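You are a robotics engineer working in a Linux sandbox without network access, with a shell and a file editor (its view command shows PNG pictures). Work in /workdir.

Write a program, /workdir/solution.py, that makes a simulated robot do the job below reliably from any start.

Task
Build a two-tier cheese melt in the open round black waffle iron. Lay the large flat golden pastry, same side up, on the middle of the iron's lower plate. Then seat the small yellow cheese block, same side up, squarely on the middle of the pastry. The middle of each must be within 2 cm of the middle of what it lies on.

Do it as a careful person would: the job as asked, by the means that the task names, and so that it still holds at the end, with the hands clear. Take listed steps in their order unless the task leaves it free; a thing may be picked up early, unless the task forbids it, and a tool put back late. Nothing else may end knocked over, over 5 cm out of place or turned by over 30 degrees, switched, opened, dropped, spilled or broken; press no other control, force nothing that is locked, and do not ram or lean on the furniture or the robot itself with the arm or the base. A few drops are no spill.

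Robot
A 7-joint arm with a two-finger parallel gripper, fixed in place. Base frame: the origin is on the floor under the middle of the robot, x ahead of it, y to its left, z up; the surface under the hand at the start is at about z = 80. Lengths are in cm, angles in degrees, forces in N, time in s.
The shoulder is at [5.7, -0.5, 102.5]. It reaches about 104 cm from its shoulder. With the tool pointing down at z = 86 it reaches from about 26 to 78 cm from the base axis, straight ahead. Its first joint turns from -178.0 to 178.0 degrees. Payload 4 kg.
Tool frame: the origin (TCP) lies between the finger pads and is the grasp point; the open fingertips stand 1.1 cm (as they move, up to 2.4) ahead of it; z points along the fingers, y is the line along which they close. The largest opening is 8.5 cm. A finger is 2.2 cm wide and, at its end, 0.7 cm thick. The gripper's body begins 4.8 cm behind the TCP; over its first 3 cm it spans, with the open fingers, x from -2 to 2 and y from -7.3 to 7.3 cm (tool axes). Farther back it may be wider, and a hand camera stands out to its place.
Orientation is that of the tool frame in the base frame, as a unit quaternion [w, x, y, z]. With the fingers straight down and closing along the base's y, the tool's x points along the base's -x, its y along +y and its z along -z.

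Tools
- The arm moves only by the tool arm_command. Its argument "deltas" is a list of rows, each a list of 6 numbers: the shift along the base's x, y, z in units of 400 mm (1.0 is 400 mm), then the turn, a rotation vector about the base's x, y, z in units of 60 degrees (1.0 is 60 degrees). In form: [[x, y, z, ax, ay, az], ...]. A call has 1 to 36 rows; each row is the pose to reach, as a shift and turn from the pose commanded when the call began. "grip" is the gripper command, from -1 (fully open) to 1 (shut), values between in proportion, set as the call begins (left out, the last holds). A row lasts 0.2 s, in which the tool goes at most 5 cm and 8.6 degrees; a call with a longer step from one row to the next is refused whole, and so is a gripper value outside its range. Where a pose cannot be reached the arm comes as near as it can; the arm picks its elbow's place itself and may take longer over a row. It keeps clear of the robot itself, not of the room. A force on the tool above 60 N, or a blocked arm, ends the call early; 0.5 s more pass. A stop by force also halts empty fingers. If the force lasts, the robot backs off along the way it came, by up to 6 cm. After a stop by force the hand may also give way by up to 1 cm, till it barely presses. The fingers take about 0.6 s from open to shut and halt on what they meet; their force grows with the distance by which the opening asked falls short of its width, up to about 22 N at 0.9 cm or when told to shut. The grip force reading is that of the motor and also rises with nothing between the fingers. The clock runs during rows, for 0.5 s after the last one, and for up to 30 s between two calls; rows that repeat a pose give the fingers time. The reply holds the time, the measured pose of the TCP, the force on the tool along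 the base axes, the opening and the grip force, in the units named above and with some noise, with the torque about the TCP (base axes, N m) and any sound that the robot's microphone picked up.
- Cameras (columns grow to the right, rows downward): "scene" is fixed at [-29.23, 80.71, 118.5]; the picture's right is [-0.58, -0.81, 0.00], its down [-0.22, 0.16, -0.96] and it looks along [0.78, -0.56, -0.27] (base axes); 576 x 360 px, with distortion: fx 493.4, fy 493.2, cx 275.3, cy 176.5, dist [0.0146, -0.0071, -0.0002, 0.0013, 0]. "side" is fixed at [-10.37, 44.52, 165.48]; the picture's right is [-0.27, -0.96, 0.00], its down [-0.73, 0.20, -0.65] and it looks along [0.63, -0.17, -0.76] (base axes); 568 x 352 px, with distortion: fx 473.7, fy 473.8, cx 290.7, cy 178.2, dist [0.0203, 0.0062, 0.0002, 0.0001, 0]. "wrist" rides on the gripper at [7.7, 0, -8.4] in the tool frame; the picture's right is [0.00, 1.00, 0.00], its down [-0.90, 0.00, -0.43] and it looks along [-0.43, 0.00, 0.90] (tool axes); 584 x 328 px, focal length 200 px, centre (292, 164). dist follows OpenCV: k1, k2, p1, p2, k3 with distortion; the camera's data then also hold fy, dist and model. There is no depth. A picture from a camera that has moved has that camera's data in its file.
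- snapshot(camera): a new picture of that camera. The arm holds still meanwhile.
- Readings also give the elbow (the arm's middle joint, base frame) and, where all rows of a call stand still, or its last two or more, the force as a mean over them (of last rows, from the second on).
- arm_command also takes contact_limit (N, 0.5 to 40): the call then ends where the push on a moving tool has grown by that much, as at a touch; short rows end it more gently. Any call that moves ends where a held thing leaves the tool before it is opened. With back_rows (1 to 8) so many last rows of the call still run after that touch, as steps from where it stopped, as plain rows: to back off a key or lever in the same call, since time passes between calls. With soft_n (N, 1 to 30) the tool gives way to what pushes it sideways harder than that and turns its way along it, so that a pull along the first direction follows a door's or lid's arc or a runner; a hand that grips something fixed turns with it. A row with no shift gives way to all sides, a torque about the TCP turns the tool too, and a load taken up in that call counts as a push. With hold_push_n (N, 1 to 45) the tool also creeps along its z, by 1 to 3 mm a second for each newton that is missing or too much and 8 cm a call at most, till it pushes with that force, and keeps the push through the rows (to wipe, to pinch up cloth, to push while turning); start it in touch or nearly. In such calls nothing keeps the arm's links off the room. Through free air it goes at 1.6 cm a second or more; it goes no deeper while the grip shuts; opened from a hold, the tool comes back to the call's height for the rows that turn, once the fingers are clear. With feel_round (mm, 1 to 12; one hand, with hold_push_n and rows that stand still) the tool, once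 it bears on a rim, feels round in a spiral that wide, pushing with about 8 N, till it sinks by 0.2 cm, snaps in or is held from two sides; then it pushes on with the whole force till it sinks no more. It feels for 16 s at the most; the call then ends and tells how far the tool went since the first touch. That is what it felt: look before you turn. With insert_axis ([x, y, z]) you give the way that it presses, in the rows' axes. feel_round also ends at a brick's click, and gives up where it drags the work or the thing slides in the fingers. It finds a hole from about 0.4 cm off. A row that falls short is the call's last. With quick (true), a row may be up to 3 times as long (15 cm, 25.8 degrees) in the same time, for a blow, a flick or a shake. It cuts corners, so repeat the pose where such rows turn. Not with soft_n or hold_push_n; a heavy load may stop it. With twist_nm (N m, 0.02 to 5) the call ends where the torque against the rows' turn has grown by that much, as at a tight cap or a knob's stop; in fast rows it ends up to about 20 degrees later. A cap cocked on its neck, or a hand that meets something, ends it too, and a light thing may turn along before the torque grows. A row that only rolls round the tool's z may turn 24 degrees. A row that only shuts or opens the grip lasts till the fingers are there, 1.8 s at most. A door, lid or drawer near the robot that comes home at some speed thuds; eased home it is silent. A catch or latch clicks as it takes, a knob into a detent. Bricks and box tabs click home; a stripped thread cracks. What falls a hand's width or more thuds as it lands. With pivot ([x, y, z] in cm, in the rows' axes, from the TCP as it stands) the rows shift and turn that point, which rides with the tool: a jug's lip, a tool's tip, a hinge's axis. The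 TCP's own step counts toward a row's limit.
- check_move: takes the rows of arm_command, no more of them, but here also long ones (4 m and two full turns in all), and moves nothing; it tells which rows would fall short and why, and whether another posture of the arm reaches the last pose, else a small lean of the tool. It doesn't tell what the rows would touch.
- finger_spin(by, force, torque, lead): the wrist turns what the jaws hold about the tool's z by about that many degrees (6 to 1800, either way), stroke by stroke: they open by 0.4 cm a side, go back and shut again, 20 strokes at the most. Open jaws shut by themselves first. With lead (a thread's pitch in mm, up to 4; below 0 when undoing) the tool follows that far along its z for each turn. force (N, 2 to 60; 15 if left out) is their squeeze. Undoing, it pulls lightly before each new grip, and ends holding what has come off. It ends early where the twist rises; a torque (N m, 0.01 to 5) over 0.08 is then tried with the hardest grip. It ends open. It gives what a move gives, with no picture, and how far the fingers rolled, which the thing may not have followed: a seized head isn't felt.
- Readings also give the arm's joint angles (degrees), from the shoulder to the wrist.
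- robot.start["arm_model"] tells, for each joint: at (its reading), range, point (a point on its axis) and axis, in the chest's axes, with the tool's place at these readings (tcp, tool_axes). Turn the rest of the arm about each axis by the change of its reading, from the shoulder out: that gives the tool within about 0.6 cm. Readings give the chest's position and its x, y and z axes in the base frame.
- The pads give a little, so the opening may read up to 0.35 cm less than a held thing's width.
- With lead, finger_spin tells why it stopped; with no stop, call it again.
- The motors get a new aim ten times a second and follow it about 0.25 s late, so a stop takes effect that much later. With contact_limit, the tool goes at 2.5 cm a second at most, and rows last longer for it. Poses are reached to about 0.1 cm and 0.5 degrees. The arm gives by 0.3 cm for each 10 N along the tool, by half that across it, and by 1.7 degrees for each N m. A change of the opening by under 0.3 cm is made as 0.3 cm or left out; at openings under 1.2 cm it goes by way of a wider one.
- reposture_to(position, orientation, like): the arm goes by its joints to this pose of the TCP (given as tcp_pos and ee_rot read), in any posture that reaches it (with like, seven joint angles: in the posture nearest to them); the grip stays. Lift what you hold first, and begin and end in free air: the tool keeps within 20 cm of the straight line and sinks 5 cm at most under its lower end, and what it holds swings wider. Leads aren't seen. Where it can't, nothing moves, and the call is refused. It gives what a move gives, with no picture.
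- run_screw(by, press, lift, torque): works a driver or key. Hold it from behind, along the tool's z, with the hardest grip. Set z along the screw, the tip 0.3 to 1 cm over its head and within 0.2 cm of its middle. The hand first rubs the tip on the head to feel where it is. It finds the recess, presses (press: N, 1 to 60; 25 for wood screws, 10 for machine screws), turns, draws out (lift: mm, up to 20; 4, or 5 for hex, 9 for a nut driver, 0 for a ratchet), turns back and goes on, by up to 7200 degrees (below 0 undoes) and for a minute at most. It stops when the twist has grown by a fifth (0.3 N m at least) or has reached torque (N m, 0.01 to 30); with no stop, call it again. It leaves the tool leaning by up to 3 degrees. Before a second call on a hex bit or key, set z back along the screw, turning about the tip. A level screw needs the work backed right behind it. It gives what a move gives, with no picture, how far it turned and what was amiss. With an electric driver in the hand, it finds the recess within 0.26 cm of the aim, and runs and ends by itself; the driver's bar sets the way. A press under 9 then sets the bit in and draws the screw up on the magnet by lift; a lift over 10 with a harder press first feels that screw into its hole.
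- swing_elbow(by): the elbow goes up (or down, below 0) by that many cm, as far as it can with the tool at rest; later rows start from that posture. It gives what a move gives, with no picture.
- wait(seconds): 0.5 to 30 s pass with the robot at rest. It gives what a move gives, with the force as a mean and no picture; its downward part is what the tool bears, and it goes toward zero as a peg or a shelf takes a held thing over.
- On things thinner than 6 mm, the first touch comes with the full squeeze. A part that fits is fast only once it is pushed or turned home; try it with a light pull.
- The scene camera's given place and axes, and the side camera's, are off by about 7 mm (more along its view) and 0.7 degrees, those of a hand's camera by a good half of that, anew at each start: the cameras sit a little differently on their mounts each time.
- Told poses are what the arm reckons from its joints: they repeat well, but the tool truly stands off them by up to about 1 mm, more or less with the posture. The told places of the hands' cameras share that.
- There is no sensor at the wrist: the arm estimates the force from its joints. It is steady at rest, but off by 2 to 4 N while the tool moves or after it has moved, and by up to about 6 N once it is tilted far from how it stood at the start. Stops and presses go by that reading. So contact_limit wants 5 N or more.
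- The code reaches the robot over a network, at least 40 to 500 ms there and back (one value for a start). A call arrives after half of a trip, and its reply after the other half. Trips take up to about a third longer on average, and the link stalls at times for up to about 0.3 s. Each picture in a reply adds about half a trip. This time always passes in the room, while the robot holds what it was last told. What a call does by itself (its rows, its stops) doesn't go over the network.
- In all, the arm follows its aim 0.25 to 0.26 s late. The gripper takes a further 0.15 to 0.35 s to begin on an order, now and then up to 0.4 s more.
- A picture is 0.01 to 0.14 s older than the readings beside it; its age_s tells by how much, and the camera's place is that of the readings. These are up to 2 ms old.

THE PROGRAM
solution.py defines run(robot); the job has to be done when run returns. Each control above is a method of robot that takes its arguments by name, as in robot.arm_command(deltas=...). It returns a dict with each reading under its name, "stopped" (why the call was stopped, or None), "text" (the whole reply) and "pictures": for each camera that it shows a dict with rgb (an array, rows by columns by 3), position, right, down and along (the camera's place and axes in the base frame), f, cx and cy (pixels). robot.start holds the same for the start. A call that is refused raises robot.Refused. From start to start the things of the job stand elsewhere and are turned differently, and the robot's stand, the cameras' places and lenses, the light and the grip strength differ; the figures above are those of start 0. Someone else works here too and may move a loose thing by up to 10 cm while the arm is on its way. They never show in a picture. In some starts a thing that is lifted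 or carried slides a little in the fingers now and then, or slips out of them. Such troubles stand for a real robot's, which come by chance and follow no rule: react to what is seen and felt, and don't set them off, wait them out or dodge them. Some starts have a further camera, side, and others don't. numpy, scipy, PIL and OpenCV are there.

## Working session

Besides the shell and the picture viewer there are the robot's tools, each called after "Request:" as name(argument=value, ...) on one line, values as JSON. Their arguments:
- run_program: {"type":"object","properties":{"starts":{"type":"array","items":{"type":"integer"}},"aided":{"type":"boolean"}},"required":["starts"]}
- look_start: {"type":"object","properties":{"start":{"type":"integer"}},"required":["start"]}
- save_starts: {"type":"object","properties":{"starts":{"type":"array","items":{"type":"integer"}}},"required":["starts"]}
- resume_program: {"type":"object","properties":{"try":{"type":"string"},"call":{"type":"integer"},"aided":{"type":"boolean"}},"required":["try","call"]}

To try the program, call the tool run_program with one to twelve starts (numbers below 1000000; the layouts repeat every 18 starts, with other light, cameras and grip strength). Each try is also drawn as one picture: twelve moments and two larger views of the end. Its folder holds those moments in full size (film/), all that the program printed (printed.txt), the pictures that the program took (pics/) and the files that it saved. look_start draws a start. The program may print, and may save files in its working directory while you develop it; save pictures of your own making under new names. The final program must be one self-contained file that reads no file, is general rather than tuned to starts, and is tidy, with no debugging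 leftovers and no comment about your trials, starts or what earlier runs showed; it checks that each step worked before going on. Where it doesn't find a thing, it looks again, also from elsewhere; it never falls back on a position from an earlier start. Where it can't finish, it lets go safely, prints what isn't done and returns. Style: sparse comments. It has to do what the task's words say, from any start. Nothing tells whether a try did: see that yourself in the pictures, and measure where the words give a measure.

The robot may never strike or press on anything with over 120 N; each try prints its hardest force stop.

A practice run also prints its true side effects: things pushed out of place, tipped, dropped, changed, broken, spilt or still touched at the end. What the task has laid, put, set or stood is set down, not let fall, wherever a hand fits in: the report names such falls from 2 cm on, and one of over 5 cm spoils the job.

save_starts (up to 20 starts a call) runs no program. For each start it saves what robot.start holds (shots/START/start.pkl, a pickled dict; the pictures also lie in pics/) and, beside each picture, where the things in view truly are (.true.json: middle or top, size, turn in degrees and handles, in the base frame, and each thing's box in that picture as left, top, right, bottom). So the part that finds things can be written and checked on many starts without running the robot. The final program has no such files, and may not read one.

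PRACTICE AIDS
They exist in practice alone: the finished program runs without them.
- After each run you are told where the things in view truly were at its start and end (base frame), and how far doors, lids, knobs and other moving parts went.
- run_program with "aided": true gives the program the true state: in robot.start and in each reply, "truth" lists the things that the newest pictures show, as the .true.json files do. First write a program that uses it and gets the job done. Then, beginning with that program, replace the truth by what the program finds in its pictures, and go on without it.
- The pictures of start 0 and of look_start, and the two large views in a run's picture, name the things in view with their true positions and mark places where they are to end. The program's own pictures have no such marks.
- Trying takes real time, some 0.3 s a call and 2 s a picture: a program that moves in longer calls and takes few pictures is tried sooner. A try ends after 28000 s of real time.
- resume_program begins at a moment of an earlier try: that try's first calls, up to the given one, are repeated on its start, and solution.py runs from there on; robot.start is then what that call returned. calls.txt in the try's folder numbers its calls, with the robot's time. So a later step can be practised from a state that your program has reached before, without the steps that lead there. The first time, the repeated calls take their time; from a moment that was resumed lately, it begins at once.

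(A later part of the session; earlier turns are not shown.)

```bash
cd /workdir && wc -l dev/main.py && sed -n 1,330p dev/main.py
```

```text
1079 dev/main.py
"""Build the cheese melt: pastry onto the waffle iron's lower plate, cheese block onto the pastry.

Lengths are in cm, angles in degrees, forces in N.
"""
from dataclasses import dataclass, replace

import cv2
import numpy as np
from scipy.ndimage import map_coordinates
from scipy.optimize import least_squares
from scipy.spatial.transform import Rotation

COUNTER_Z = 80.0
UP = np.array([0.0, 0.0, 1.0])


def unit(angle):
    a = np.radians(angle)
    return np.stack([np.cos(a), np.sin(a), np.zeros_like(a)], -1)


def wrap(angle, period=360):
    return (angle + period / 2) % period - period / 2


def apart(a, b):
    """Horizontal distance."""
    return np.linalg.norm((a - b)[..., :2], axis=-1)


def shares(count):
    """Even steps up to 1, at least count of them."""
    return np.linspace(0, 1, int(np.ceil(count)) + 1)[1:]


def grid(*axes):
    return np.stack(np.meshgrid(*axes, indexing="ij"), -1).reshape(-1, len(axes))


# ---------------------------------------------------------------- hand camera

def tip_length(opening):
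    """How far the fingertips stand ahead of the TCP."""
    return np.interp(opening, [0.0, 3.0, 4.5, 6.0, 7.0, 8.5], [2.4, 2.3, 2.15, 1.85, 1.6, 1.1])


def hand_parts(opening):
    """Convex pieces of the gripper, in the tool frame."""
    half, tip = opening / 2, tip_length(opening)
    parts = [grid((-3.7, 3.7), (-4.3, 4.3), (-9.0, -8.2)), grid((-2.0, 2.0), (-4.3, 4.3), (-8.2, -6.5))]
    for side in (-1, 1):
        pad = grid((-1.2, 1.2), side * np.array([half, half + 0.8]), (tip, tip - 3.8))
        joint = grid((-1.5, 1.5), side * np.array([half, half + 1.7]), (tip - 3.8, tip - 5.0))
        link = grid((-2.0, 2.0), side * np.array([half * 0.6, half + 3.1]), (tip - 6.0, -8.5))
        parts += [np.vstack([pad, joint]), np.vstack([joint, link])]
    return parts


class View:
    """A hand-camera picture; shift corrects the camera's told place, in the tool frame."""

    def __init__(self, picture, tcp, tool, opening, shift):
        self.tcp, self.tool = tcp, tool
        self.origin = np.asarray(picture["position"]) + tool @ shift
        self.axes = np.array([picture[k] for k in ("right", "down", "along")])
        self.f = picture["f"]
        self.middle = np.array([picture["cx"], picture["cy"]]) - 0.5
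        rgb = cv2.GaussianBlur(picture["rgb"].astype(np.float32), (0, 0), 0.7)
        self.grey = np.log(rgb.mean(2) + 8)
        tones = np.log(rgb + 35)
        tones -= np.median(tones - tones[..., 1:2], axis=(0, 1))
        red, green, blue = np.moveaxis(tones, 2, 0)
        glare = np.clip((rgb[..., 1] - 235) / 15, 0, 1)
        self.yellow = np.where(rgb[..., 0] > 246, green, np.minimum(red, green)) - blue + 0.06 * glare
        self.yellow_or_glare = np.maximum(self.yellow, 0.3 * glare)
        self.orange = np.abs(red - green)
        hand = np.zeros(self.grey.shape, np.uint8)
        for part in hand_parts(opening):
            cv2.fillConvexPoly(hand, cv2.convexHull(self.project(tcp + part @ tool.T).astype(np.int32)), 1)
        self.free = 1.0 - cv2.dilate(hand, np.ones((3, 3), np.uint8))

    def hide(self, points):
        """Ignore what lies behind the convex body with these corners."""
        cv2.fillConvexPoly(self.free, cv2.convexHull(self.project(points).astype(np.int32)), 0)
        self.free = cv2.erode(self.free, np.ones((3, 3), np.uint8))

    def project(self, points):
        local = (points - self.origin) @ self.axes.T
        return local[..., :2] / np.maximum(local[..., 2:], 0.5) * self.f + self.middle

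    def scale(self, point):
        """Pixels per cm at this point."""
        return self.f / np.linalg.norm(point - self.origin)

    def ground(self, pixels, z):
        """Where the rays through these pixels meet the level z."""
        flat = (pixels - self.middle) / self.f
        rays = np.concatenate([flat, np.ones_like(flat[..., :1])], -1) @ self.axes
        return self.origin + rays * (z - self.origin[2]) / np.minimum(rays[..., 2:], -1e-3)

    @staticmethod
    def read(image, pixels):
        return map_coordinates(image, [pixels[..., 1], pixels[..., 0]], order=1, mode="nearest")

    def shows(self, pixels):
        return map_coordinates(self.free, [pixels[..., 1], pixels[..., 0]], order=0) > 0.5


def mount_shift(views):
    """The camera's offset on its mount, from the light strips on the open finger pads."""
    x, (y0, y1), (z0, z1), gap = 1.1, (4.36, 4.91), (-2.68, 0.8), 0.09
    pairs = []
    for side in (-1, 1):
        for z in np.linspace(z0 + 0.25, z1 - 0.25, 12):
            pairs += [[(x, side * (y + k * gap), z) for k in (way, -way)] for y, way in ((y0, 1), (y1, -1))]
        for y in np.linspace(y0 + 0.15, y1 - 0.15, 4):
            pairs += [[(x, side * y, z + k * 1.5 * gap) for k in (way, -way)] for z, way in ((z0, 1), (z1, -1))]
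    pairs = np.array(pairs)
    best = np.zeros(3)
    for step, count in ((0.1, 15), (0.04, 3), (0.015, 3)):
        shifts = best + grid(*[np.arange(-count, count + 1) * step] * 3)
        score = 0
        for view in views:
            grey = view.read(view.grey, view.project(view.tcp + (pairs - shifts[:, None, None]) @ view.tool.T))
            score += np.tanh((grey[..., 0] - grey[..., 1]) / 0.35).mean(1) / len(views)
        best = shifts[score.argmax()]
    return best, score.max()


# ---------------------------------------------------------------- waffle iron

PLATE_Z = COUNTER_Z + 4.1
RIM_CIRCLES = ((9.35, 4.9), (8.7, 5.6), (8.1, 5.0))  # radius, height over the counter
RIM_TOP = COUNTER_Z + 5.8
LID_BACK, LID_HEIGHT, LID_RADIUS, LID_LEAN = 8.3, 15.0, 9.3, 6.0


@dataclass
class Iron:
    """Middle of the lower plate's top, and the direction from there to the lid."""
    centre: np.ndarray
    heading: float

    def at(self, ahead, left, z):
        place = self.centre + ahead * unit(self.heading) + left * unit(self.heading + 90)
        return np.array([place[0], place[1], z])

    def ahead(self, point):
        return (point - self.centre) @ unit(self.heading)

    def left(self, point):
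        return (point - self.centre) @ unit(self.heading + 90)


def masked_mean(values, shown, least):
    return (values * shown).sum(-1) / np.maximum(shown.sum(-1), least * shown.shape[-1])


def lid_score(view, places, band):
    """How well a dark upright disc before a light wall fits each (x, y, heading)."""
    back, left = unit(places[:, 2]), unit(places[:, 2] + 90)
    rise = UP * np.cos(np.radians(LID_LEAN)) - back * np.sin(np.radians(LID_LEAN))
    centre = np.c_[places[:, :2], np.full(len(places), COUNTER_Z + LID_HEIGHT)] + LID_BACK * back
    turn = unit(np.arange(5, 360, 10.0))
    spokes = turn[:, :1] * left[:, None] + turn[:, 1:2] * rise[:, None]
    core, inner, outer = (view.project(centre[:, None] + r * spokes)
                          for r in (LID_RADIUS / 2, LID_RADIUS - band, LID_RADIUS + band))
    inside = np.maximum(view.read(view.grey, inner), view.read(view.grey, core))
    contrast = np.tanh((view.read(view.grey, outer) - inside) / 0.8)
    return masked_mean(contrast, view.shows(outer) & view.shows(inner), 0.55)


def rim_score(view, places):
    """How well the plate's rim circles fit each (x, y)."""
    spokes, tangents = unit(np.arange(0, 360, 5.0)), unit(np.arange(90, 450, 5.0))
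    score = 0
    for radius, height in RIM_CIRCLES:
        ring = np.c_[places[:, :2], np.full(len(places), COUNTER_Z + height)][:, None] + radius * spokes
        pixels = view.project(ring)
        along = view.project(ring + 0.1 * tangents) - pixels
        along /= np.linalg.norm(along, axis=-1, keepdims=True) + 1e-9
        across, lengthwise = (np.abs(view.read(view.grey, pixels + d) - view.read(view.grey, pixels - d))
                              for d in (along[..., ::-1] * (1, -1), along))
        score += masked_mean(np.tanh(across / 0.15) - np.tanh(lengthwise / 0.15), view.shows(pixels), 0.5)
    return score / len(RIM_CIRCLES)


def spot_iron(view):
    """The iron's rough place, from its open lid, or None."""
    places = grid(np.arange(-15, 55, 1.5), np.arange(-45, 45, 1.5), np.arange(-45, 46, 15.0))
    places[:, :2] += view.origin[:2]
    scores = lid_score(view, places, 1.5)
    places = places[scores.argmax()] + grid(np.arange(-3, 3.1, 0.5), np.arange(-4, 4.1, 0.5), np.arange(-20, 21, 4.0))
    scores = lid_score(view, places, 0.6)
    x, y, heading = places[scores.argmax()]
    return Iron(np.array([x, y, PLATE_Z]), heading) if scores.max() > 0.55 else None


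def refine_iron(view, iron, reach=3.0, turn=True):
    """The iron's exact place, from its rim, or None."""
    place = iron.centre[:2]
    for span, step in ((reach, 0.2), (0.2, 0.04)):
        places = place + grid(*[np.arange(-span, span + step / 2, step)] * 2)
        scores = rim_score(view, places)
        place = places[scores.argmax()]
    if scores.max() < 0.25:
        return None
    heading = iron.heading
    if turn:
        places = grid(place[:1], place[1:], heading + np.arange(-25, 25.1, 0.5))
        heading = places[lid_score(view, places, 0.3).argmax(), 2]
    return Iron(np.array([*place, PLATE_Z]), heading)


# ---------------------------------------------------------------- pail

PAIL_FOOT, PAIL_RADIUS, PAIL_TOP = 8.3, 9.4, COUNTER_Z + 15.0


def pail_score(view, places, band):
    """How well a white wall, from a foot on the counter up to a shaded mouth, fits each (x, y)."""
    towards = np.degrees(np.arctan2(*(view.origin[:2] - places).T[::-1]))
    spokes = unit(towards[:, None] + np.arange(-80, 81, 8.0))
    score = 0
    for radius, z, outward in ((PAIL_FOOT, COUNTER_Z, band), (PAIL_RADIUS - 0.6, PAIL_TOP, -band)):
        centre = np.c_[places, np.full(len(places), z)][:, None]
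        wall, beyond = (view.project(centre + r * spokes) for r in (radius - outward, radius + outward))
        contrast = np.tanh((view.read(view.grey, wall) - view.read(view.grey, beyond)) / 0.3)
        score += masked_mean(contrast, view.shows(wall) & view.shows(beyond), 0.6) / 2
    return score


def spot_pail(view, iron):
    """The middle of a pail that stands near the iron, or None."""
    places = iron.centre[:2] + grid(np.arange(-25, 15, 1.0), np.arange(-45, 45, 1.0))
    places = places[apart(places, iron.centre[:2]) > 16]
    places = places[pail_score(view, places, 1.0).argmax()] + grid(*[np.arange(-1.5, 1.6, 0.2)] * 2)
    scores = pail_score(view, places, 0.5)
    return np.array([*places[scores.argmax()], COUNTER_Z]) if scores.max() > 0.62 else None


def behind_pail(view, pail, point):
    if pail is None:
        return False
    sight = np.linspace(view.origin, point, 30)
    return ((apart(sight, pail) < PAIL_RADIUS + 0.3) & (sight[:, 2] < PAIL_TOP)).any()


# ---------------------------------------------------------------- food

def slab(size, corner, edge):
    """Vertices of a block with rounded corners and bevelled edges."""
    half = np.array(size) / 2
    arc = unit(np.linspace(0, 90, 4))[:, :2]
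    layers = [np.c_[half[:2] - corner + (corner - inset) * arc, np.full(4, z)]
              for inset, z in ((edge, half[2]), (0, half[2] - edge))]
    return (np.vstack(layers)[:, None] * grid(*[(-1, 1)] * 3)).reshape(-1, 3)


@dataclass(frozen=True, eq=False)
class Food:
    name: str
    size: tuple
    shape: np.ndarray
    roughness: float   # how far its outline departs from the shape
    not_orange: float  # how much orange counts against it at an edge
    symmetry: float    # turn between the ways to grip it
    opening: float     # jaws round it
    closing: tuple     # openings that lead to the grip
    tighter: float     # opening for a grip that turns out weak
    tip_gap: float     # fingertips over its underside
    give: float        # how far the hand may sink on once the held food touches down


PASTRY = Food("pastry", (10.6, 6.8, 2.2), slab((10.6, 6.8, 2.2), 1.6, 0.6), roughness=0.22, not_orange=0,
              symmetry=180, opening=8.5, closing=(6.5, 6.19, 5.88), tighter=5.57, tip_gap=0.15, give=5.0)
CHEESE = Food("cheese block", (5.0, 4.5, 3.5), slab((5.0, 4.5, 3.5), 0.25, 0.2), roughness=0.15, not_orange=2,
              symmetry=90, opening=7.0, closing=(5.3, 3.6), tighter=3.2, tip_gap=0.35, give=0.3)
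TIERS = (PASTRY, CHEESE)

# How far a fit may stray from its guess: x, y, z, then turns about the food's own axes.
FLAT = np.array([5.0, 5.0, 0.01, 0.1, 0.1, 45.0])
ASKEW = np.array([5.0, 5.0, 3.0, 20.0, 20.0, 45.0])
IN_HAND = np.array([0.5, 0.5, 0.5, 5.0, 10.0, 3.0])
GOOD_FIT, FAIR_FIT = 0.75, 0.6


@dataclass
class Pose:
    centre: np.ndarray
    turn: np.ndarray
    fit: float = 0.0

    @classmethod
    def flat(cls, centre, yaw):
        return cls(np.array(centre, float), Rotation.from_euler("z", yaw, degrees=True).as_matrix())

    @property
    def yaw(self):
        return np.degrees(np.arctan2(self.turn[1, 0], self.turn[0, 0]))

    @property
    def tilt(self):
        return np.degrees(np.arccos(min(1.0, self.turn[2, 2])))

    def place(self, points):
        return self.centre + points @ self.turn.T

    def local(self, points):
        return (points - self.centre) @ self.turn

    def within(self, frame):
        return Pose(frame.local(self.centre), frame.turn.T @ self.turn)

    def carried_by(self, frame):
        return Pose(frame.place(self.centre), frame.turn @ self.turn)


def outline(view, food, pose, count=72):
    """Points spread along the food's silhouette: in its own frame, as pixels, and their outward normals."""
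    pixels = view.project(pose.place(food.shape))
    first = cv2.convexHull(pixels.astype(np.float32), returnPoints=False)[:, 0]
    second = np.roll(first, -1)
    sides = pixels[second] - pixels[first]
    lengths = np.linalg.norm(sides, axis=1) + 1e-9
    ends = np.cumsum(lengths)
    marks = (np.arange(count) + 0.5) / count * ends[-1]
    k = np.searchsorted(ends, marks)
    share = ((ends[k] - marks) / lengths[k])[:, None]
    points = share * food.shape[first[k]] + (1 - share) * food.shape[second[k]]
```

```bash
cd /workdir && sed -n 330,700p dev/main.py
```

```text
    points = share * food.shape[first[k]] + (1 - share) * food.shape[second[k]]
    return points, view.project(pose.place(points)), sides[k, ::-1] / lengths[k, None] * (1, -1)


def rings(view, food, pose):
    """Visible pixels within the silhouette: round its core, near its border and at its very edge."""
    pixels = outline(view, food, pose)[1]
    middle = pixels.mean(0)
    return [ring[view.shows(ring)] for ring in (middle + k * (pixels - middle) for k in (0.45, 0.82, 0.93))]


def tint(view, food, pose):
    """The image in which the food stands out. Glare counts as yellow only where it bleaches the food."""
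    inside = np.vstack(rings(view, food, pose)[:2])
    bleached = view.read(view.yellow_or_glare, inside) - view.read(view.yellow, inside) > 0.12
    return view.yellow_or_glare if bleached.sum() > 0.25 * len(inside) else view.yellow


def has_colour(view, food, pose):
    """Whether the food's colour fills the silhouette."""
    core, border, edge = rings(view, food, pose)
    if len(border) < 12:
        return False
    image = tint(view, food, pose)
    if (view.read(image, np.vstack([core, border])) < 0.4 * np.median(view.read(image, border))).mean() > 0.2:
        return False
    yellow = np.percentile(view.read(view.yellow, np.vstack([border, edge])), 50 if image is view.yellow else 85)
    return 0.15 < yellow < 0.65 and np.median(view.read(view.orange, border)) < 0.65 * yellow


def edges_near(view, image, food, pose, reach):
    """The steepest fall in the image within reach of each visible silhouette point."""
    points, pixels, normals = outline(view, food, pose)
    span = 1.5 + reach * view.scale(pose.centre)
    offsets = np.arange(-span, span, 0.25)
    probes = pixels[:, None] + offsets[:, None] * normals[:, None]
    across = 1.5 * normals[:, None]
    fall = view.read(image, probes - across) - view.read(image, probes + across)
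    best = (fall * view.shows(probes) * (1 - 0.5 * (offsets / span) ** 2)).argmax(1)
    rows = np.arange(len(pixels))
    shown = view.shows(pixels) & view.shows(pixels + 3 * normals)
    found = shown & (fall[rows, best] > 0.03) & (best > 0) & (best < len(offsets) - 1)
    return points[found], probes[rows, best][found], normals[found], shown.mean()


def fit_food(view, food, guess, slack=FLAT, reaches=(1.5, 1.5, 1.0, 0.5, 0.25), least=0.55):
    """Fit the food's silhouette. The result's fit, 0 to 1, is the share of it that lies on edges."""
    def posed(v):
        step = v[:6] * slack
        return Pose(guess.centre + step[:3], guess.turn @ Rotation.from_rotvec(step[3:], degrees=True).as_matrix())

    def misses(v):
        bloom = 0.5 + 0.5 * v[6]
        return (normals * (view.project(posed(v).place(points)) - pixels)).sum(1) + bloom

    image = tint(view, food, guess) - food.not_orange * view.orange
    v = np.zeros(7)
    for reach in reaches:
        points, pixels, normals, shown = edges_near(view, image, food, posed(v), reach)
        miss = misses(v)
        slopes = np.array([misses(v + nudge) - miss for nudge in 1e-3 * np.eye(7)]).T / 1e-3
        step = np.zeros(7)
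        for _ in range(6):
            weights = 0.25 / (1 + ((miss + slopes @ step) / (1 + 3 * reach)) ** 2)
            step = -np.linalg.solve(slopes.T * weights @ slopes + np.eye(7), slopes.T * weights @ miss + v)
        v = v + step
    pose = posed(v)
    allowed = 0.8 + food.roughness * view.scale(pose.centre)
    if has_colour(view, food, pose):
        pose.fit = np.exp(-0.5 * (misses(v) / allowed) ** 2).sum() / 72 / max(shown, least)
    return pose


def yellow_patches(view):
    """Outlines of the yellow regions, whole and split into their paler and deeper parts, and of glaring ones."""
    def cleaned(mask):
        return cv2.morphologyEx((mask & (view.free > 0)).astype(np.uint8), cv2.MORPH_OPEN, np.ones((5, 5), np.uint8))

    masks = [view.yellow_or_glare > 0.2]
    count, labels = cv2.connectedComponents(cleaned((view.yellow > 0.12) & (view.yellow < 0.7)))
    for label in range(1, count):
        region = labels == label
        pale, deep = np.percentile(view.yellow[region], (35, 92))
        deeper = view.yellow > (pale + deep) / 2
        masks[-1:-1] = [region, region & (view.yellow > 0.6 * deep), region & deeper, region & ~deeper]
    for mask in masks:
        for contour in cv2.findContours(cleaned(mask), cv2.RETR_EXTERNAL, cv2.CHAIN_APPROX_SIMPLE)[0]:
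            yield contour[:, 0].astype(float)


def spot_food(view, food, supports, guess=None):
    """Fits of the food to the picture, best first; supports lists (height, covers(point)) from the top down."""
    def is_steep(point):
        return apart(point, view.origin) < 1.45 * (view.origin[2] - point[2])

    guesses = [] if guess is None else [guess]
    for pixels in yellow_patches(view):
        for level, covers in supports:
            z = level + food.size[2] / 2
            middle, (a, b), angle = cv2.minAreaRect(view.ground(pixels, z)[:, :2].astype(np.float32))
            centre = np.array([*middle, z])
            if covers(centre):
                is_new = all(np.linalg.norm(centre - g.centre) > 0.7 for g in guesses)
                if is_new and is_steep(centre) and 0.45 < a * b / (food.size[0] * food.size[1]) < 4:
                    guesses.append(Pose.flat(centre, angle if a > b else angle + 90))
                break
    turns = (0, 90, 45, 135) if food.symmetry == 90 else (0, 30, -30)
    starts = [Pose.flat(g.centre, g.yaw + turn) for g in guesses for turn in turns]
    poses = [fit_food(view, food, start) for start in starts]
    if max((p.fit for p in poses), default=0) < GOOD_FIT:
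        for start in starts:
            pose = fit_food(view, food, start, ASKEW)
            rise = pose.centre[2] - start.centre[2]
            if 0.3 < rise < 4.5 and pose.fit > GOOD_FIT:
                pose.fit -= 0.08
                poses.append(pose)
    return sorted((p for p in poses if p.fit > FAIR_FIT and is_steep(p.centre)), key=lambda p: -p.fit)


def spot_held(view, food, gripped):
    """The pose of a held food, which may have sunk or swung between the pads since it was gripped."""
    poses = []
    for swing, sink in ((0, 0.0), (0, 1.0), (20, 0.6), (-20, 0.6), (45, 1.2), (-45, 1.2)):
        turn = Rotation.from_rotvec(swing * view.tool[:, 1], degrees=True).as_matrix()
        guess = Pose(gripped.centre - sink * UP, turn @ gripped.turn)
        poses.append(fit_food(view, food, guess, IN_HAND, (1.0, 1.0, 0.6, 0.3), least=0.35))
    return max(poses, key=lambda pose: pose.fit - pose.tilt / 250)


# ---------------------------------------------------------------- arm

SHOULDER, WRIST_LENGTH, REACH = np.array([6.0, 0.0, 102.5]), 31.0, (30.0, 72.7)
MAX_OPENING, PAD_HALF_WIDTH = 8.5, 1.1
FREE_AIR = np.array([33.0, 32.0, 116.0])
USUAL_POSTURE = np.array([50.0, 15.0, 0.0, 68.0, 0.0, 97.0, 130.0])


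def azimuth(point):
    return np.degrees(np.arctan2(point[1] - SHOULDER[1], point[0] - SHOULDER[0]))


@dataclass
class Stance:
    """A tool pose with level jaws. At yaw 0 the camera is on the robot's side; lean tips it over the fingers."""
    tcp: np.ndarray
    yaw: float
    lean: float = 0.0

    @property
    def tool(self):
        return Rotation.from_euler("yz", [180 + self.lean, self.yaw], degrees=True).as_matrix()

    def back(self, distance):
        return self.to(self.tcp - distance * self.tool[:, 2])

    def to(self, tcp):
        return Stance(np.array(tcp, float), self.yaw, self.lean)

    def at_height(self, z):
        return self.to([*self.tcp[:2], z])

    def is_like(self, other):
        return apart(self.tcp, other.tcp) < 2.5 and abs(self.yaw - other.yaw) < 20 and self.lean == other.lean

    @property
    def stretch(self):
        return np.linalg.norm(self.back(WRIST_LENGTH).tcp - SHOULDER)

    def raised(self, height):
        """Straight above this stance, but drawn in as far as the arm's reach demands."""
        above = self.to(self.tcp + height * UP)
        return above.to(above.tcp - 1.05 * max(0.0, above.stretch - REACH[1]) * unit(azimuth(above.tcp)))


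class Arm:
    def __init__(self, robot):
        self.robot = robot
        self.yaw = 0.0
        self.shift = np.zeros(3)
        self.note(robot.start)
        self.first_frame = self.frame

    def note(self, reply):
        self.reply = reply
        self.tcp = np.array(reply["tcp_pos"], float)
        self.tool = Rotation.from_quat(np.roll(reply["ee_rot"], -1)).as_matrix()
        self.yaw += wrap(np.degrees(np.arctan2(-self.tool[0, 1], self.tool[1, 1])) - self.yaw)
        self.opening, self.grip_force = reply["opening"], reply["grasp_force"]

    @property
    def stance(self):
        along = self.tool[:, 2]
        return Stance(self.tcp, self.yaw, np.degrees(np.arctan2(-along @ unit(self.yaw), -along[2])))

    @property
    def frame(self):
        return Pose(self.tcp, self.tool)

    @property
    def is_twisted(self):
        """Whether shoulder or wrist has flipped over, the hand is wound a turn too far, or a joint is at its stop."""
        joints = np.array(self.reply["joint angles"])
        wound = abs(joints[6] - (180 + self.yaw - azimuth(self.tcp))) > 220
        return joints[1] < -10 or joints[5] < 0 or wound or np.abs(joints).max() > 173

    @property
    def was_struck(self):
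        return "force" in (self.reply["stopped"] or "")

    def frame_at(self, joints):
        """The tool's pose at these joint angles."""
        start, frame = self.robot.start, self.first_frame
        model = start["arm_model"]
        for k in reversed(range(len(joints))):
            pivot = np.add(start["chest position"], model["point"][k])
            turn = Rotation.from_rotvec((joints[k] - model["at"][k]) * np.array(model["axis"][k]), degrees=True)
            frame = Pose(pivot + turn.apply(frame.centre - pivot), turn.as_matrix() @ frame.turn)
        return frame

    def posture_near(self, joints, point):
        """These joint angles, with shoulder and elbow changed to bring the TCP near the point without leaning back."""
        def misses(arm):
            return np.r_[self.frame_at(np.r_[arm, joints[4:]]).centre - point, 0.25 * (arm - joints[:4])]

        low, high = (-170, 2, -170, 20), (170, 110, 170, 130)
        return np.r_[least_squares(misses, np.clip(joints[:4], low, high), bounds=(low, high)).x, joints[4:]]

    def untwist(self):
        """Swing by the joints into the usual posture, in short legs that lead the hand straight to FREE_AIR."""
        for legs in (4, 3, 2, 1):
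            now = np.array(self.reply["joint angles"])
            joints = self.posture_near(now + (USUAL_POSTURE - now) / legs, self.tcp + (FREE_AIR - self.tcp) / legs)
            frame = self.frame_at(joints)
            orientation = np.roll(Rotation.from_matrix(frame.turn).as_quat(), 1)
            try:
                self.note(self.robot.reposture_to(position=frame.centre.tolist(), orientation=orientation.tolist(),
                                                  like=joints.tolist()))
            except self.robot.Refused as reason:
                print(f"Going on in an awkward posture: {reason}.")
                return
        self.yaw = wrap(self.yaw)

    def path_through(self, stances, step):
        """Tool poses in small steps, which first bring the jaws level."""
        start = self.stance
        skew = Rotation.from_matrix(start.tool @ self.tool.T).as_rotvec(degrees=True)
        path = [Pose(self.tcp, Rotation.from_rotvec(k * skew, degrees=True).as_matrix() @ self.tool)
                for k in shares(np.linalg.norm(skew) / 6 - 0.2)]
        for goal in stances:
            shift, turn, tip = goal.tcp - start.tcp, goal.yaw - start.yaw, goal.lean - start.lean
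            for k in shares(max(np.linalg.norm(shift) / step, np.hypot(turn, tip) / 7, 1)):
                stance = Stance(start.tcp + k * shift, start.yaw + k * turn, start.lean + k * tip)
                path.append(Pose(stance.tcp, stance.tool))
            start = goal
        return path

    def move(self, *stances, step=4.0, **options):
        """Go through the stances in straight lines; tell whether the last was reached."""
        path = self.path_through(stances, step)
        for first in range(0, len(path), 24):
            part = path[first:first + 24]
            shifts = np.array([pose.centre - self.tcp for pose in part])
            turns = Rotation.from_matrix([pose.turn @ self.tool.T for pose in part]).as_rotvec(degrees=True)
            self.note(self.robot.arm_command(deltas=np.c_[shifts / 40, turns / 60].tolist(), **options))
            error = Rotation.from_matrix(part[-1].turn @ self.tool.T).magnitude()
            if self.reply["stopped"] or np.linalg.norm(part[-1].centre - self.tcp) > 0.6 or np.degrees(error) > 3:
                return False
        return True

    def grip(self, opening):
        self.note(self.robot.arm_command(deltas=[[0.0] * 6] * 3, grip=1 - 2 * opening / MAX_OPENING))

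    def steady_grip(self):
        """The grip force, once the fingers have come to rest."""
        readings = [(self.opening, self.grip_force)]
        for _ in range(8):
            self.note(self.robot.wait(seconds=0.5))
            readings.append((self.opening, self.grip_force))
            if len(readings) > 2 and (np.ptp(readings[-3:], axis=0) < (0.1, 1.5)).all():
                break
        return np.median(readings[-3:], axis=0)[1]

    def view_of(self, reply):
        return View(reply["pictures"]["wrist"], self.tcp, self.tool, self.opening, self.shift)

    def look(self):
        return self.view_of(self.robot.snapshot(camera="wrist"))


# ---------------------------------------------------------------- choosing a grasp

HAND_BULK = np.vstack([grid((6.0, 9.7), (-2.0, 2.0), (-7.0, -10.5)),
                       grid((-5.7,), (-2.0, 2.0), (-8.4, -12.0)),
                       grid((-4.5, 0.0, 4.5), (-3.0, 3.0), (-11.0, -16.0, -21.0, -26.0))])


def grasp_stance(food, pose, yaw, lean):
    """Puts the lowest point of the pads beside the food's middle, so that it stays balanced if it slides."""
    stance = Stance(pose.centre - (food.size[2] / 2 - food.tip_gap) * UP, yaw, lean)
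    lowest = np.array([-PAD_HALF_WIDTH if lean else 0.0, 0.0, tip_length(max(food.closing[-1], 4.5))])
    return stance.to(stance.tcp - stance.tool @ lowest + (0.2 if lean else 0.0) * unit(yaw))


def clutter(view, food, pose, grasp):
    """Share of sharp edges, other than the food's own, where the fingers come down."""
    sides = food.opening / 2 + np.arange(-0.3, 2.3, 0.2)
    zone = grid(np.arange(-1.6, 1.7, 0.4), np.r_[-sides, sides], (0.0,))
    pixels = view.project(grasp.tcp + zone @ grasp.tool.T)
    own = outline(view, food, pose)[1].astype(np.float32)
    other = np.array([cv2.pointPolygonTest(own, tuple(p), True) < -4 for p in pixels]) & view.shows(pixels)
    slope = np.hypot(*np.gradient(cv2.GaussianBlur(view.grey, (0, 0), 0.8)))
    return (other & (view.read(slope, pixels) > 0.06)).mean()


def crowding(food, stance, iron, pail):
    """A cost for coming near the iron's lid and rim, the pail, or other things beside the iron."""
    points = stance.tcp + np.vstack([*hand_parts(food.opening), HAND_BULK]) @ stance.tool.T
    ahead, aside, z = iron.ahead(points), np.abs(iron.left(points)), points[:, 2]
    lid_face = LID_BACK - (z - COUNTER_Z - LID_HEIGHT) * np.tan(np.radians(LID_LEAN))
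    into_lid = (ahead - lid_face + 1.0)[(aside < LID_RADIUS) & (z < COUNTER_Z + 28)]
    on_rim = (np.abs(apart(points, iron.centre) - 8.7) < 1.0) & (z < RIM_TOP)
    beside = (ahead + 15)[(aside > 9.0) & (aside < 32) & (z < COUNTER_Z + (17 if pail is None else 10))]
    cost = 4 * into_lid.max(initial=0) + 3 * on_rim.any() + 0.3 * beside.max(initial=0)
    if pail is not None:
        wall = np.interp(z, (COUNTER_Z, PAIL_TOP - 4), (PAIL_FOOT, PAIL_RADIUS))
        cost += 4 * (wall + 0.7 - apart(points, pail))[z < PAIL_TOP + 2].max(initial=0)
    return cost


def grasps(food, pose):
    """The reachable ways to grip the food, each with a cost that favours an upright, unstrained wrist."""
    bearing = azimuth(pose.centre)
    for turn in np.arange(0, 360, food.symmetry):
        yaw = bearing - 180 + wrap(pose.yaw + turn - bearing + 180)
        strain = max(0, yaw - bearing + 8, bearing - 270 - yaw)
        for lean in (0, 30, 38, 46, 54):
            grasp = grasp_stance(food, pose, yaw, lean)
            if all(REACH[0] < s.stretch < REACH[1] for s in (grasp, grasp.to(grasp.tcp + 2.5 * UP))):
                yield lean / 15 + strain / 3 + 0.5 * (turn % 180 != 0), grasp


# ---------------------------------------------------------------- the job

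LANE = -22.0          # the way along the counter, this far in front of the plate's middle
HOVER = 11.0          # over a grasp, for a first look
CARRY_LIFT = 5.3      # clears the loose blocks on the counter
WEAK_GRIP, NO_GRIP = 1.4, 0.7
PASTRY_TOP = 2.1
AIMED_MISS, ALLOWED_MISS = 1.1, 1.7
SURVEY_Z = 116.0
SURVEY_POINTS = ((33, 35), (42, 20), (28, 50), (44, 38), (22, 30), (42, -2), (36, -24))


class Unfinished(Exception):
    pass


class Slipped(Unfinished):
    pass


@dataclass
class Hold:
    """A food in the fingers; the poses are in the tool frame."""
    food: Food
    squeezed: Food
    taken_at: Stance
    gripped: Pose
    hanging: Pose
    sag: float = 0.0  # how much lower it reaches than when it was gripped
```

```bash
cd /workdir && sed -n 700,1100p dev/main.py; cat dev/wrap.py
```

```text
class Job:
    def __init__(self, robot):
        self.arm = Arm(robot)
        self.view = self.arm.view_of(robot.start)
        self.iron = None
        self.pail = None
        self.hold = None
        self.poses = dict.fromkeys(TIERS)
        self.placed = dict.fromkeys(TIERS, False)

    # Looking

    def look(self):
        self.view = self.arm.look()
        return self.view

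    def overviews(self):
        """Views from high over one part of the counter after another."""
        for x, y in SURVEY_POINTS:
            point = np.array([x, y, SURVEY_Z])
            self.travel(Stance(point, min(0, azimuth(point) - 15)))
            yield self.look()

    def survey(self):
        yield self.view
        yield from self.overviews()

    def calibrate(self):
        views = [self.view]
        if self.arm.opening < MAX_OPENING - 0.15:
            self.arm.grip(MAX_OPENING)
            views = []
        for view in self.overviews():
            views.append(view)
            shift, score = mount_shift(views)
            if score > 0.6:
                self.arm.shift = shift
                view.origin = view.origin + view.tool @ shift
                return
        raise Unfinished("the hand camera does not show the fingers")

    def find_iron(self):
        for view in self.survey():
            rough = spot_iron(view)
            if rough is None:
                continue
            over = Stance(rough.at(-11, 0, SURVEY_Z - 9), rough.heading)
            if self.arm.tcp[2] > SURVEY_Z - 5:
                self.arm.move(over.to(rough.at(-16, 0, SURVEY_Z - 3)))
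            self.travel(over)
            exact = refine_iron(self.look(), spot_iron(self.view) or rough)
            if exact is not None:
                pail = spot_pail(self.view, exact)
                self.iron, self.pail = exact, self.pail if pail is None else pail
                return
        raise Unfinished("the waffle iron was not found")

    def supports(self, food):
        levels = [(PLATE_Z, lambda p: apart(p, self.iron.centre) < 7.0),
                  (COUNTER_Z, lambda p: apart(p, SHOULDER) < 100 and p[0] > 12)]
        pastry = self.poses[PASTRY]
        if food is CHEESE and pastry is not None:
            top = pastry.centre[2] - PASTRY.size[2] / 2 + PASTRY_TOP
            levels.insert(0, (top, lambda p: (np.abs(pastry.local(p)[:2]) < np.array(PASTRY.size[:2]) / 2).all()))
        return levels

    def spot(self, food, view, missed=()):
        """The food's pose in this view, or None."""
        for pose in spot_food(view, food, self.supports(food), self.poses[food]):
            letdowns = sum(apart(pose.centre, place) < 3 for place in missed)
            if letdowns < 2 and not behind_pail(view, self.pail, pose.centre):
                self.poses[food] = pose
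                return pose
        return None

    def find(self, food, missed=()):
        """Search the counter; places where the food was twice sought in vain come last."""
        for places in (missed, ()):
            if any(self.spot(food, view, places) for view in self.survey()):
                return
        raise Unfinished(f"the {food.name} was not found")

    def inspect(self, last):
        """Look into the iron, again from farther off if in doubt, and judge the tiers up to the last one laid."""
        for ahead, height in ((-2, 16), (-6, 19)):
            self.travel(Stance(self.iron.at(ahead, 0, PLATE_Z + height), self.iron.heading))
            iron = refine_iron(self.look(), self.iron, turn=False)
            if iron is None:
                self.find_iron()
            else:
                self.iron = iron
            self.placed = dict.fromkeys(TIERS, False)
            self.placed[PASTRY] = self.is_seated(PASTRY, AIMED_MISS if last is PASTRY else ALLOWED_MISS)
            if self.placed[PASTRY] and last is CHEESE:
                self.placed[CHEESE] = self.is_seated(CHEESE, AIMED_MISS)
            if self.placed[last]:
                return

    def is_seated(self, food, miss):
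        pose = self.spot(food, self.view)
        if pose is None:
            return False
        middle, heading = self.goal(food)
        square = food is PASTRY or abs(wrap(pose.yaw - heading, 90)) < 12
        return square and apart(pose.centre, middle) < miss and abs(pose.centre[2] - food.size[2] / 2 - middle[2]) < 1.0

    # Moving

    def route(self, goal, z):
        """Stances at height z that lead to goal without passing near the back of the counter."""
        now, iron = self.arm.stance, self.iron
        aside = abs(iron.left(now.tcp) - iron.left(goal.tcp))
        if apart(now.tcp, goal.tcp) < 11 and abs(now.yaw - goal.yaw) < 40 and aside < 5:
            return []
        return [s.to(iron.at(LANE, iron.left(s.tcp), z)) for s in (now, goal) if iron.ahead(s.tcp) > LANE]

    def way_to(self, goal):
        now, way = self.arm.stance, []
        if self.iron is not None:
            floor = PLATE_Z + 13 if apart(now.tcp, self.iron.centre) < 14 else COUNTER_Z + 11
            way = [now.raised(floor - now.tcp[2])] if now.tcp[2] < floor - 1 else []
            way += self.route(goal, float(np.clip(goal.tcp[2], COUNTER_Z + 14, COUNTER_Z + 20)))
        return *way, goal

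    def travel(self, goal):
        """Take the empty hand to goal; a twisted arm is first straightened out in free air."""
        arm = self.arm
        if not arm.is_twisted and (arm.move(*self.way_to(goal)) or not arm.is_twisted):
            return
        if self.iron is not None:
            arm.move(*self.way_to(arm.stance.to(FREE_AIR)))
        if arm.tcp[2] < FREE_AIR[2] - 8:
            arm.move(arm.stance.at_height(FREE_AIR[2]))
        if arm.tcp[2] > FREE_AIR[2] - 8:
            arm.untwist()
        arm.move(*self.way_to(goal))

    def withdraw(self):
        now = self.arm.stance
        self.arm.move(now.raised(np.clip(SURVEY_Z - 16 - now.tcp[2], 0, HOVER)), step=2.0)

    # Picking up

    def choose_grasp(self, food, blocked):
        """The grasp with the most room that has not been blocked before."""
        pose, now = self.poses[food], self.arm.stance
        options = []
        for cost, grasp in grasps(food, pose):
            cost += max(crowding(food, grasp.raised(h), self.iron, self.pail) for h in np.linspace(0, HOVER, 5))
            cost += 25 * clutter(self.view, food, pose, grasp) + abs(grasp.yaw - now.yaw) / 150
            options.append((cost + 5 * sum(grasp.is_like(other) for other in blocked), grasp))
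        if not options:
            raise Unfinished(f"the {food.name} is out of reach")
        return min(options, key=lambda option: option[0])[1]

    def aim(self, food, blocked):
        """Hover over the food till the best grasp settles; None if the food is not seen there."""
        grasp = None
        for _ in range(3):
            choice = self.choose_grasp(food, blocked)
            if grasp and choice.is_like(grasp):
                break
            grasp = choice
            self.travel(grasp.raised(HOVER))
            if not self.spot(food, self.look()):
                return None
        return grasp if apart(grasp.tcp, self.poses[food].centre) < 3.5 else None

    def descend(self, food, grasp, blocked):
        """Bring the open fingers round the food, looking on the way; False if it moved or the way is blocked."""
        arm = self.arm
        arm.grip(food.opening)
        for height, drift in ((5.0, 1.5), (0.0, 0.8)):
            pose = self.poses[food]
            grasp = grasp_stance(food, pose, grasp.yaw + wrap(pose.yaw - grasp.yaw, food.symmetry), grasp.lean)
            goal = grasp.raised(height)
            arm.move(grasp.raised(max(height, 3.5)), goal, step=0.5, contact_limit=6)
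            if arm.tcp[2] > goal.tcp[2] + 0.25:
                arm.move(goal, step=0.2, contact_limit=6)
            seen = self.spot(food, self.look())
            if not (apart(seen.centre, pose.centre) < drift if seen else has_colour(self.view, food, pose)):
                return False
            if np.linalg.norm(arm.tcp - goal.tcp) > 0.8:
                blocked.append(grasp)
                return False
        return True

    def close_on(self, food):
        """Close by small steps, which spare the soft pastry; tell whether the food is held."""
        arm = self.arm
        for opening in food.closing:
            arm.grip(opening)
        force = arm.steady_grip()
        if force < WEAK_GRIP:
            arm.grip(food.tighter)
            force = arm.steady_grip()
        if force < NO_GRIP:
            arm.grip(food.opening)
            return False
        length = max(food.size[:2], key=lambda side: abs(side - arm.opening))
        squeezed = replace(food, shape=food.shape * (length / food.size[0], arm.opening / food.size[1], 1))
        gripped = Pose.flat(self.poses[food].centre, arm.yaw).within(arm.frame)
        gripped.centre[1] = 0.0
        self.hold = Hold(food, squeezed, arm.stance, gripped, gripped)
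        return True

    def pick_up(self, food):
        missed, blocked = [], []
        if self.poses[food] is None:
            self.find(food)
        for _ in range(12):
            expected = self.poses[food].centre
            grasp = self.aim(food, blocked)
            if grasp is not None:
                if not self.descend(food, grasp, blocked):
                    continue
                if self.close_on(food):
                    return
                self.withdraw()
                self.look()
            missed.append(expected)
            self.find(food, missed)
        raise Unfinished(f"the {food.name} could not be gripped")

    # Carrying and setting down

    def check_hold(self):
        """See how the held food hangs; raises Slipped if it is gone."""
        arm, hold = self.arm, self.hold
        gripped = hold.gripped.carried_by(arm.frame)
        pose = spot_held(self.look(), hold.squeezed, gripped)
        slid = np.linalg.norm(pose.centre - gripped.centre) if pose.fit > FAIR_FIT else np.inf
        if slid > 1.2 and arm.grip_force < 2 * WEAK_GRIP and arm.steady_grip() < NO_GRIP:
            self.hold = None
            raise Slipped(f"the {hold.food.name} slipped out of the fingers")
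        if slid < 3.0:
            hold.hanging = pose.within(arm.frame)
            lowest_then, lowest_now = (p.place(hold.squeezed.shape)[:, 2].min() for p in (gripped, pose))
            hold.sag = max(0.0, lowest_then - lowest_now)

    def carry(self, *stances, step=3.0):
        """Move with the held food, higher by as much as it sags."""
        for goal in stances:
            for _ in range(5):
                sag = self.hold.sag
                arrived = self.arm.move(goal.raised(max(0.0, sag - 0.4)), step=step)
                struck = self.arm.was_struck
                self.check_hold()
                if struck or arrived and self.hold.sag < sag + 0.8:
                    break
            if not arrived:
                raise Unfinished(f"the way with the {self.hold.food.name} is blocked or out of reach")

    def goal(self, food):
        """The middle and direction of what the food is to lie on."""
        if food is PASTRY:
            return self.iron.centre, self.iron.heading
        pastry, heading = self.poses[PASTRY], self.iron.heading
        return np.array([*pastry.centre[:2], PLATE_Z + PASTRY_TOP]), heading + wrap(pastry.yaw - heading, 90)

    def sees_goal(self):
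        """Update the goal from the newest view; False if it is no longer there."""
        view, hold = self.view, self.hold
        view.hide(hold.hanging.carried_by(self.arm.frame).place(hold.food.shape))
        iron = refine_iron(view, self.iron, turn=False)
        if iron is None:
            return False
        self.iron = iron
        if hold.food is CHEESE:
            pastry = fit_food(view, PASTRY, self.poses[PASTRY], least=0.25)
            if pastry.fit < FAIR_FIT or apart(pastry.centre, iron.centre) > ALLOWED_MISS:
                return False
            if apart(pastry.centre, self.poses[PASTRY].centre) > 0.5:
                self.poses[PASTRY] = pastry
        return True

    def seat(self):
        """The stance that rests the held food on its goal. A leaning hand leans away from the lid."""
        hold = self.hold
        middle, heading = self.goal(hold.food)
        lean = round(hold.taken_at.lean)
        stance = Stance(middle, heading - 180, lean) if lean > 10 else Stance(middle, heading)
        z = middle[2] + hold.food.size[2] / 2 - (stance.tool @ hold.gripped.centre)[2] + 0.05
        return stance.to(middle - stance.tool @ hold.hanging.centre).at_height(z)

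    def set_down(self, seat):
        """Ease the held food down till it rests, and let go."""
        arm, food = self.arm, self.hold.food
        z = seat.tcp[2] + max(0.0, self.hold.sag - food.give)
        arm.move(seat.at_height(arm.tcp[2]), step=1.0)
        for rise, step in ((1.3, 0.5), (1.3, 0.25), (0.0, 0.15)):
            if arm.tcp[2] > z + rise + 0.15:
                arm.move(seat.at_height(z + rise), step=step, contact_limit=5)
        if arm.tcp[2] > z + 0.9:
            arm.move(seat.at_height(z), step=0.15, contact_limit=5)
        arm.grip(food.opening)
        self.hold = None

    def put_back(self):
        spot = self.hold.taken_at
        z = max(self.arm.tcp[2], spot.tcp[2] + 2)
        self.carry(self.arm.stance.at_height(z), *self.route(spot, z), spot.at_height(z))
        self.set_down(spot)

    def deliver(self):
        """Carry the held food low over the counter and in over the iron's front, and set it down."""
        food, iron, start, seat = self.hold.food, self.iron, self.arm.stance, self.seat()
        clear_z = seat.tcp[2] + (3.4 if food is PASTRY else 2.3)
        self.carry(start.raised(1.5), step=0.75)
        if apart(start.tcp, iron.centre) < 13 and abs(start.yaw - seat.yaw) < 100:
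            self.carry(start.at_height(max(clear_z, start.tcp[2] + 1.5)))
            stops = (0.0,)
        else:
            z = start.tcp[2] + CARRY_LIFT
            gate = seat.to(iron.at(LANE, 0, z))
            self.carry(start.raised(CARRY_LIFT), *self.route(gate, z), gate, gate.to(iron.at(LANE + 3, 0, clear_z)))
            stops = (5.0, 0.0)
        for short in stops:
            self.carry(seat.to(seat.tcp - short * unit(iron.heading)).at_height(clear_z), step=2.5)
            goal_seen = self.sees_goal()
            seat = self.seat()
        if goal_seen:
            self.set_down(seat)
            middle, heading = self.goal(food)
            self.poses[food] = Pose.flat(middle + food.size[2] / 2 * UP, heading)
        else:
            self.put_back()

    def transfer(self, food):
        for _ in range(10):
            self.pick_up(food)
            try:
                self.deliver()
                self.withdraw()
                return
            except Slipped as slip:
                print(f"Picking up again: {slip}.")
                self.arm.grip(MAX_OPENING)
                self.withdraw()
                self.look()
                self.find(food)
        raise Unfinished(f"the {food.name} keeps slipping out of the fingers")

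    def build(self):
        self.calibrate()
        overview = self.view
        self.find_iron()
        for food in TIERS:
            self.spot(food, overview)
        for _ in range(8):
            food = CHEESE if self.placed[PASTRY] else PASTRY
            self.transfer(food)
            self.inspect(food)
            if self.placed[CHEESE]:
                return
        raise Unfinished("the tiers would not stay centred")

    def stand_clear(self):
        try:
            if self.hold is not None:
                self.put_back()
        except Unfinished:
            if self.hold is not None:
                self.set_down(self.arm.stance.at_height(self.hold.taken_at.tcp[2]))
        self.arm.grip(MAX_OPENING)
        if self.iron is not None:
            self.travel(Stance(self.iron.at(-12, 0, SURVEY_Z - 10), self.iron.heading))


def run(robot):
    job = Job(robot)
    for step in (job.build, job.stand_clear):
        try:
            step()
        except (Unfinished, robot.Refused) as reason:
            print(f"Stopped: {reason}.")
    for food, done in job.placed.items():
        print(f"The {food.name} is {'in place' if done else 'NOT in place'}.")


# ---- development wrapper
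import pickle as _pk, traceback as _tb
_run = run
def _log(*a): print(*a, file=open('log.txt', 'a'))
class _Spy:
    def __init__(s, r): s._r = r; s.start = r.start; s.Refused = r.Refused; s.L = [('start', r.start)]; s.last = r.start
    def __getattr__(s, n):
        def f(**k):
            r = getattr(s._r, n)(**k)
            who = [x.name for x in _tb.extract_stack()[:-1] if x.name not in ('look', 'move', 'f')][-1]
            if n == 'snapshot': s.L.append((who, {**s.last, **r})); _log('  pic', len(s.L) - 1, who)
            else:
                s.last = {a: b for a, b in r.items() if a != 'pictures'}
                _log(who, r['time'], r['tcp_pos'], 'F', r['contact_force'], 'o', r['opening'], r['grasp_force'], 'j7', r['joint angles'][6], (r['stopped'] or '')[:60], 'REACH' if 'out of reach' in r['text'] else '')
            return r
        return f
def _trace(o, name, fmt):
    g = o[name] if isinstance(o, dict) else getattr(o, name)
    def h(*a, **k):
        r = g(*a, **k); _log('   ', name, fmt(r, a)); return r
    o.__setitem__(name, h) if isinstance(o, dict) else setattr(o, name, h)
_p = lambda p: p and f'{p.centre.round(2)} yaw {p.yaw:.1f} tilt {np.degrees(np.arccos(min(1, p.turn[2, 2]))):.0f} fit {p.fit:.2f}'
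_trace(Job, 'spot', lambda r, a: f'{a[1].name} {_p(r)}')
_trace(globals(), 'spot_held', lambda r, a: _p(r))
_trace(Job, 'check_hold', lambda r, a: f'sag {a[0].hold.sag:.2f} off {a[0].hold.hanging.centre-a[0].hold.gripped.centre}')
_trace(Job, 'sees_goal', lambda r, a: r)
_trace(globals(), 'refine_iron', lambda r, a: r)
_trace(Job, 'choose_grasp', lambda r, a: r)
_trace(globals(), 'spot_pail', lambda r, a: r)
_trace(globals(), 'mount_shift', lambda r, a: r)
def run(robot):
    np.set_printoptions(precision=2, suppress=True)
    s = _Spy(robot)
    try: _run(s)
    finally: _pk.dump(s.L, open('log.pkl', 'wb'))
```

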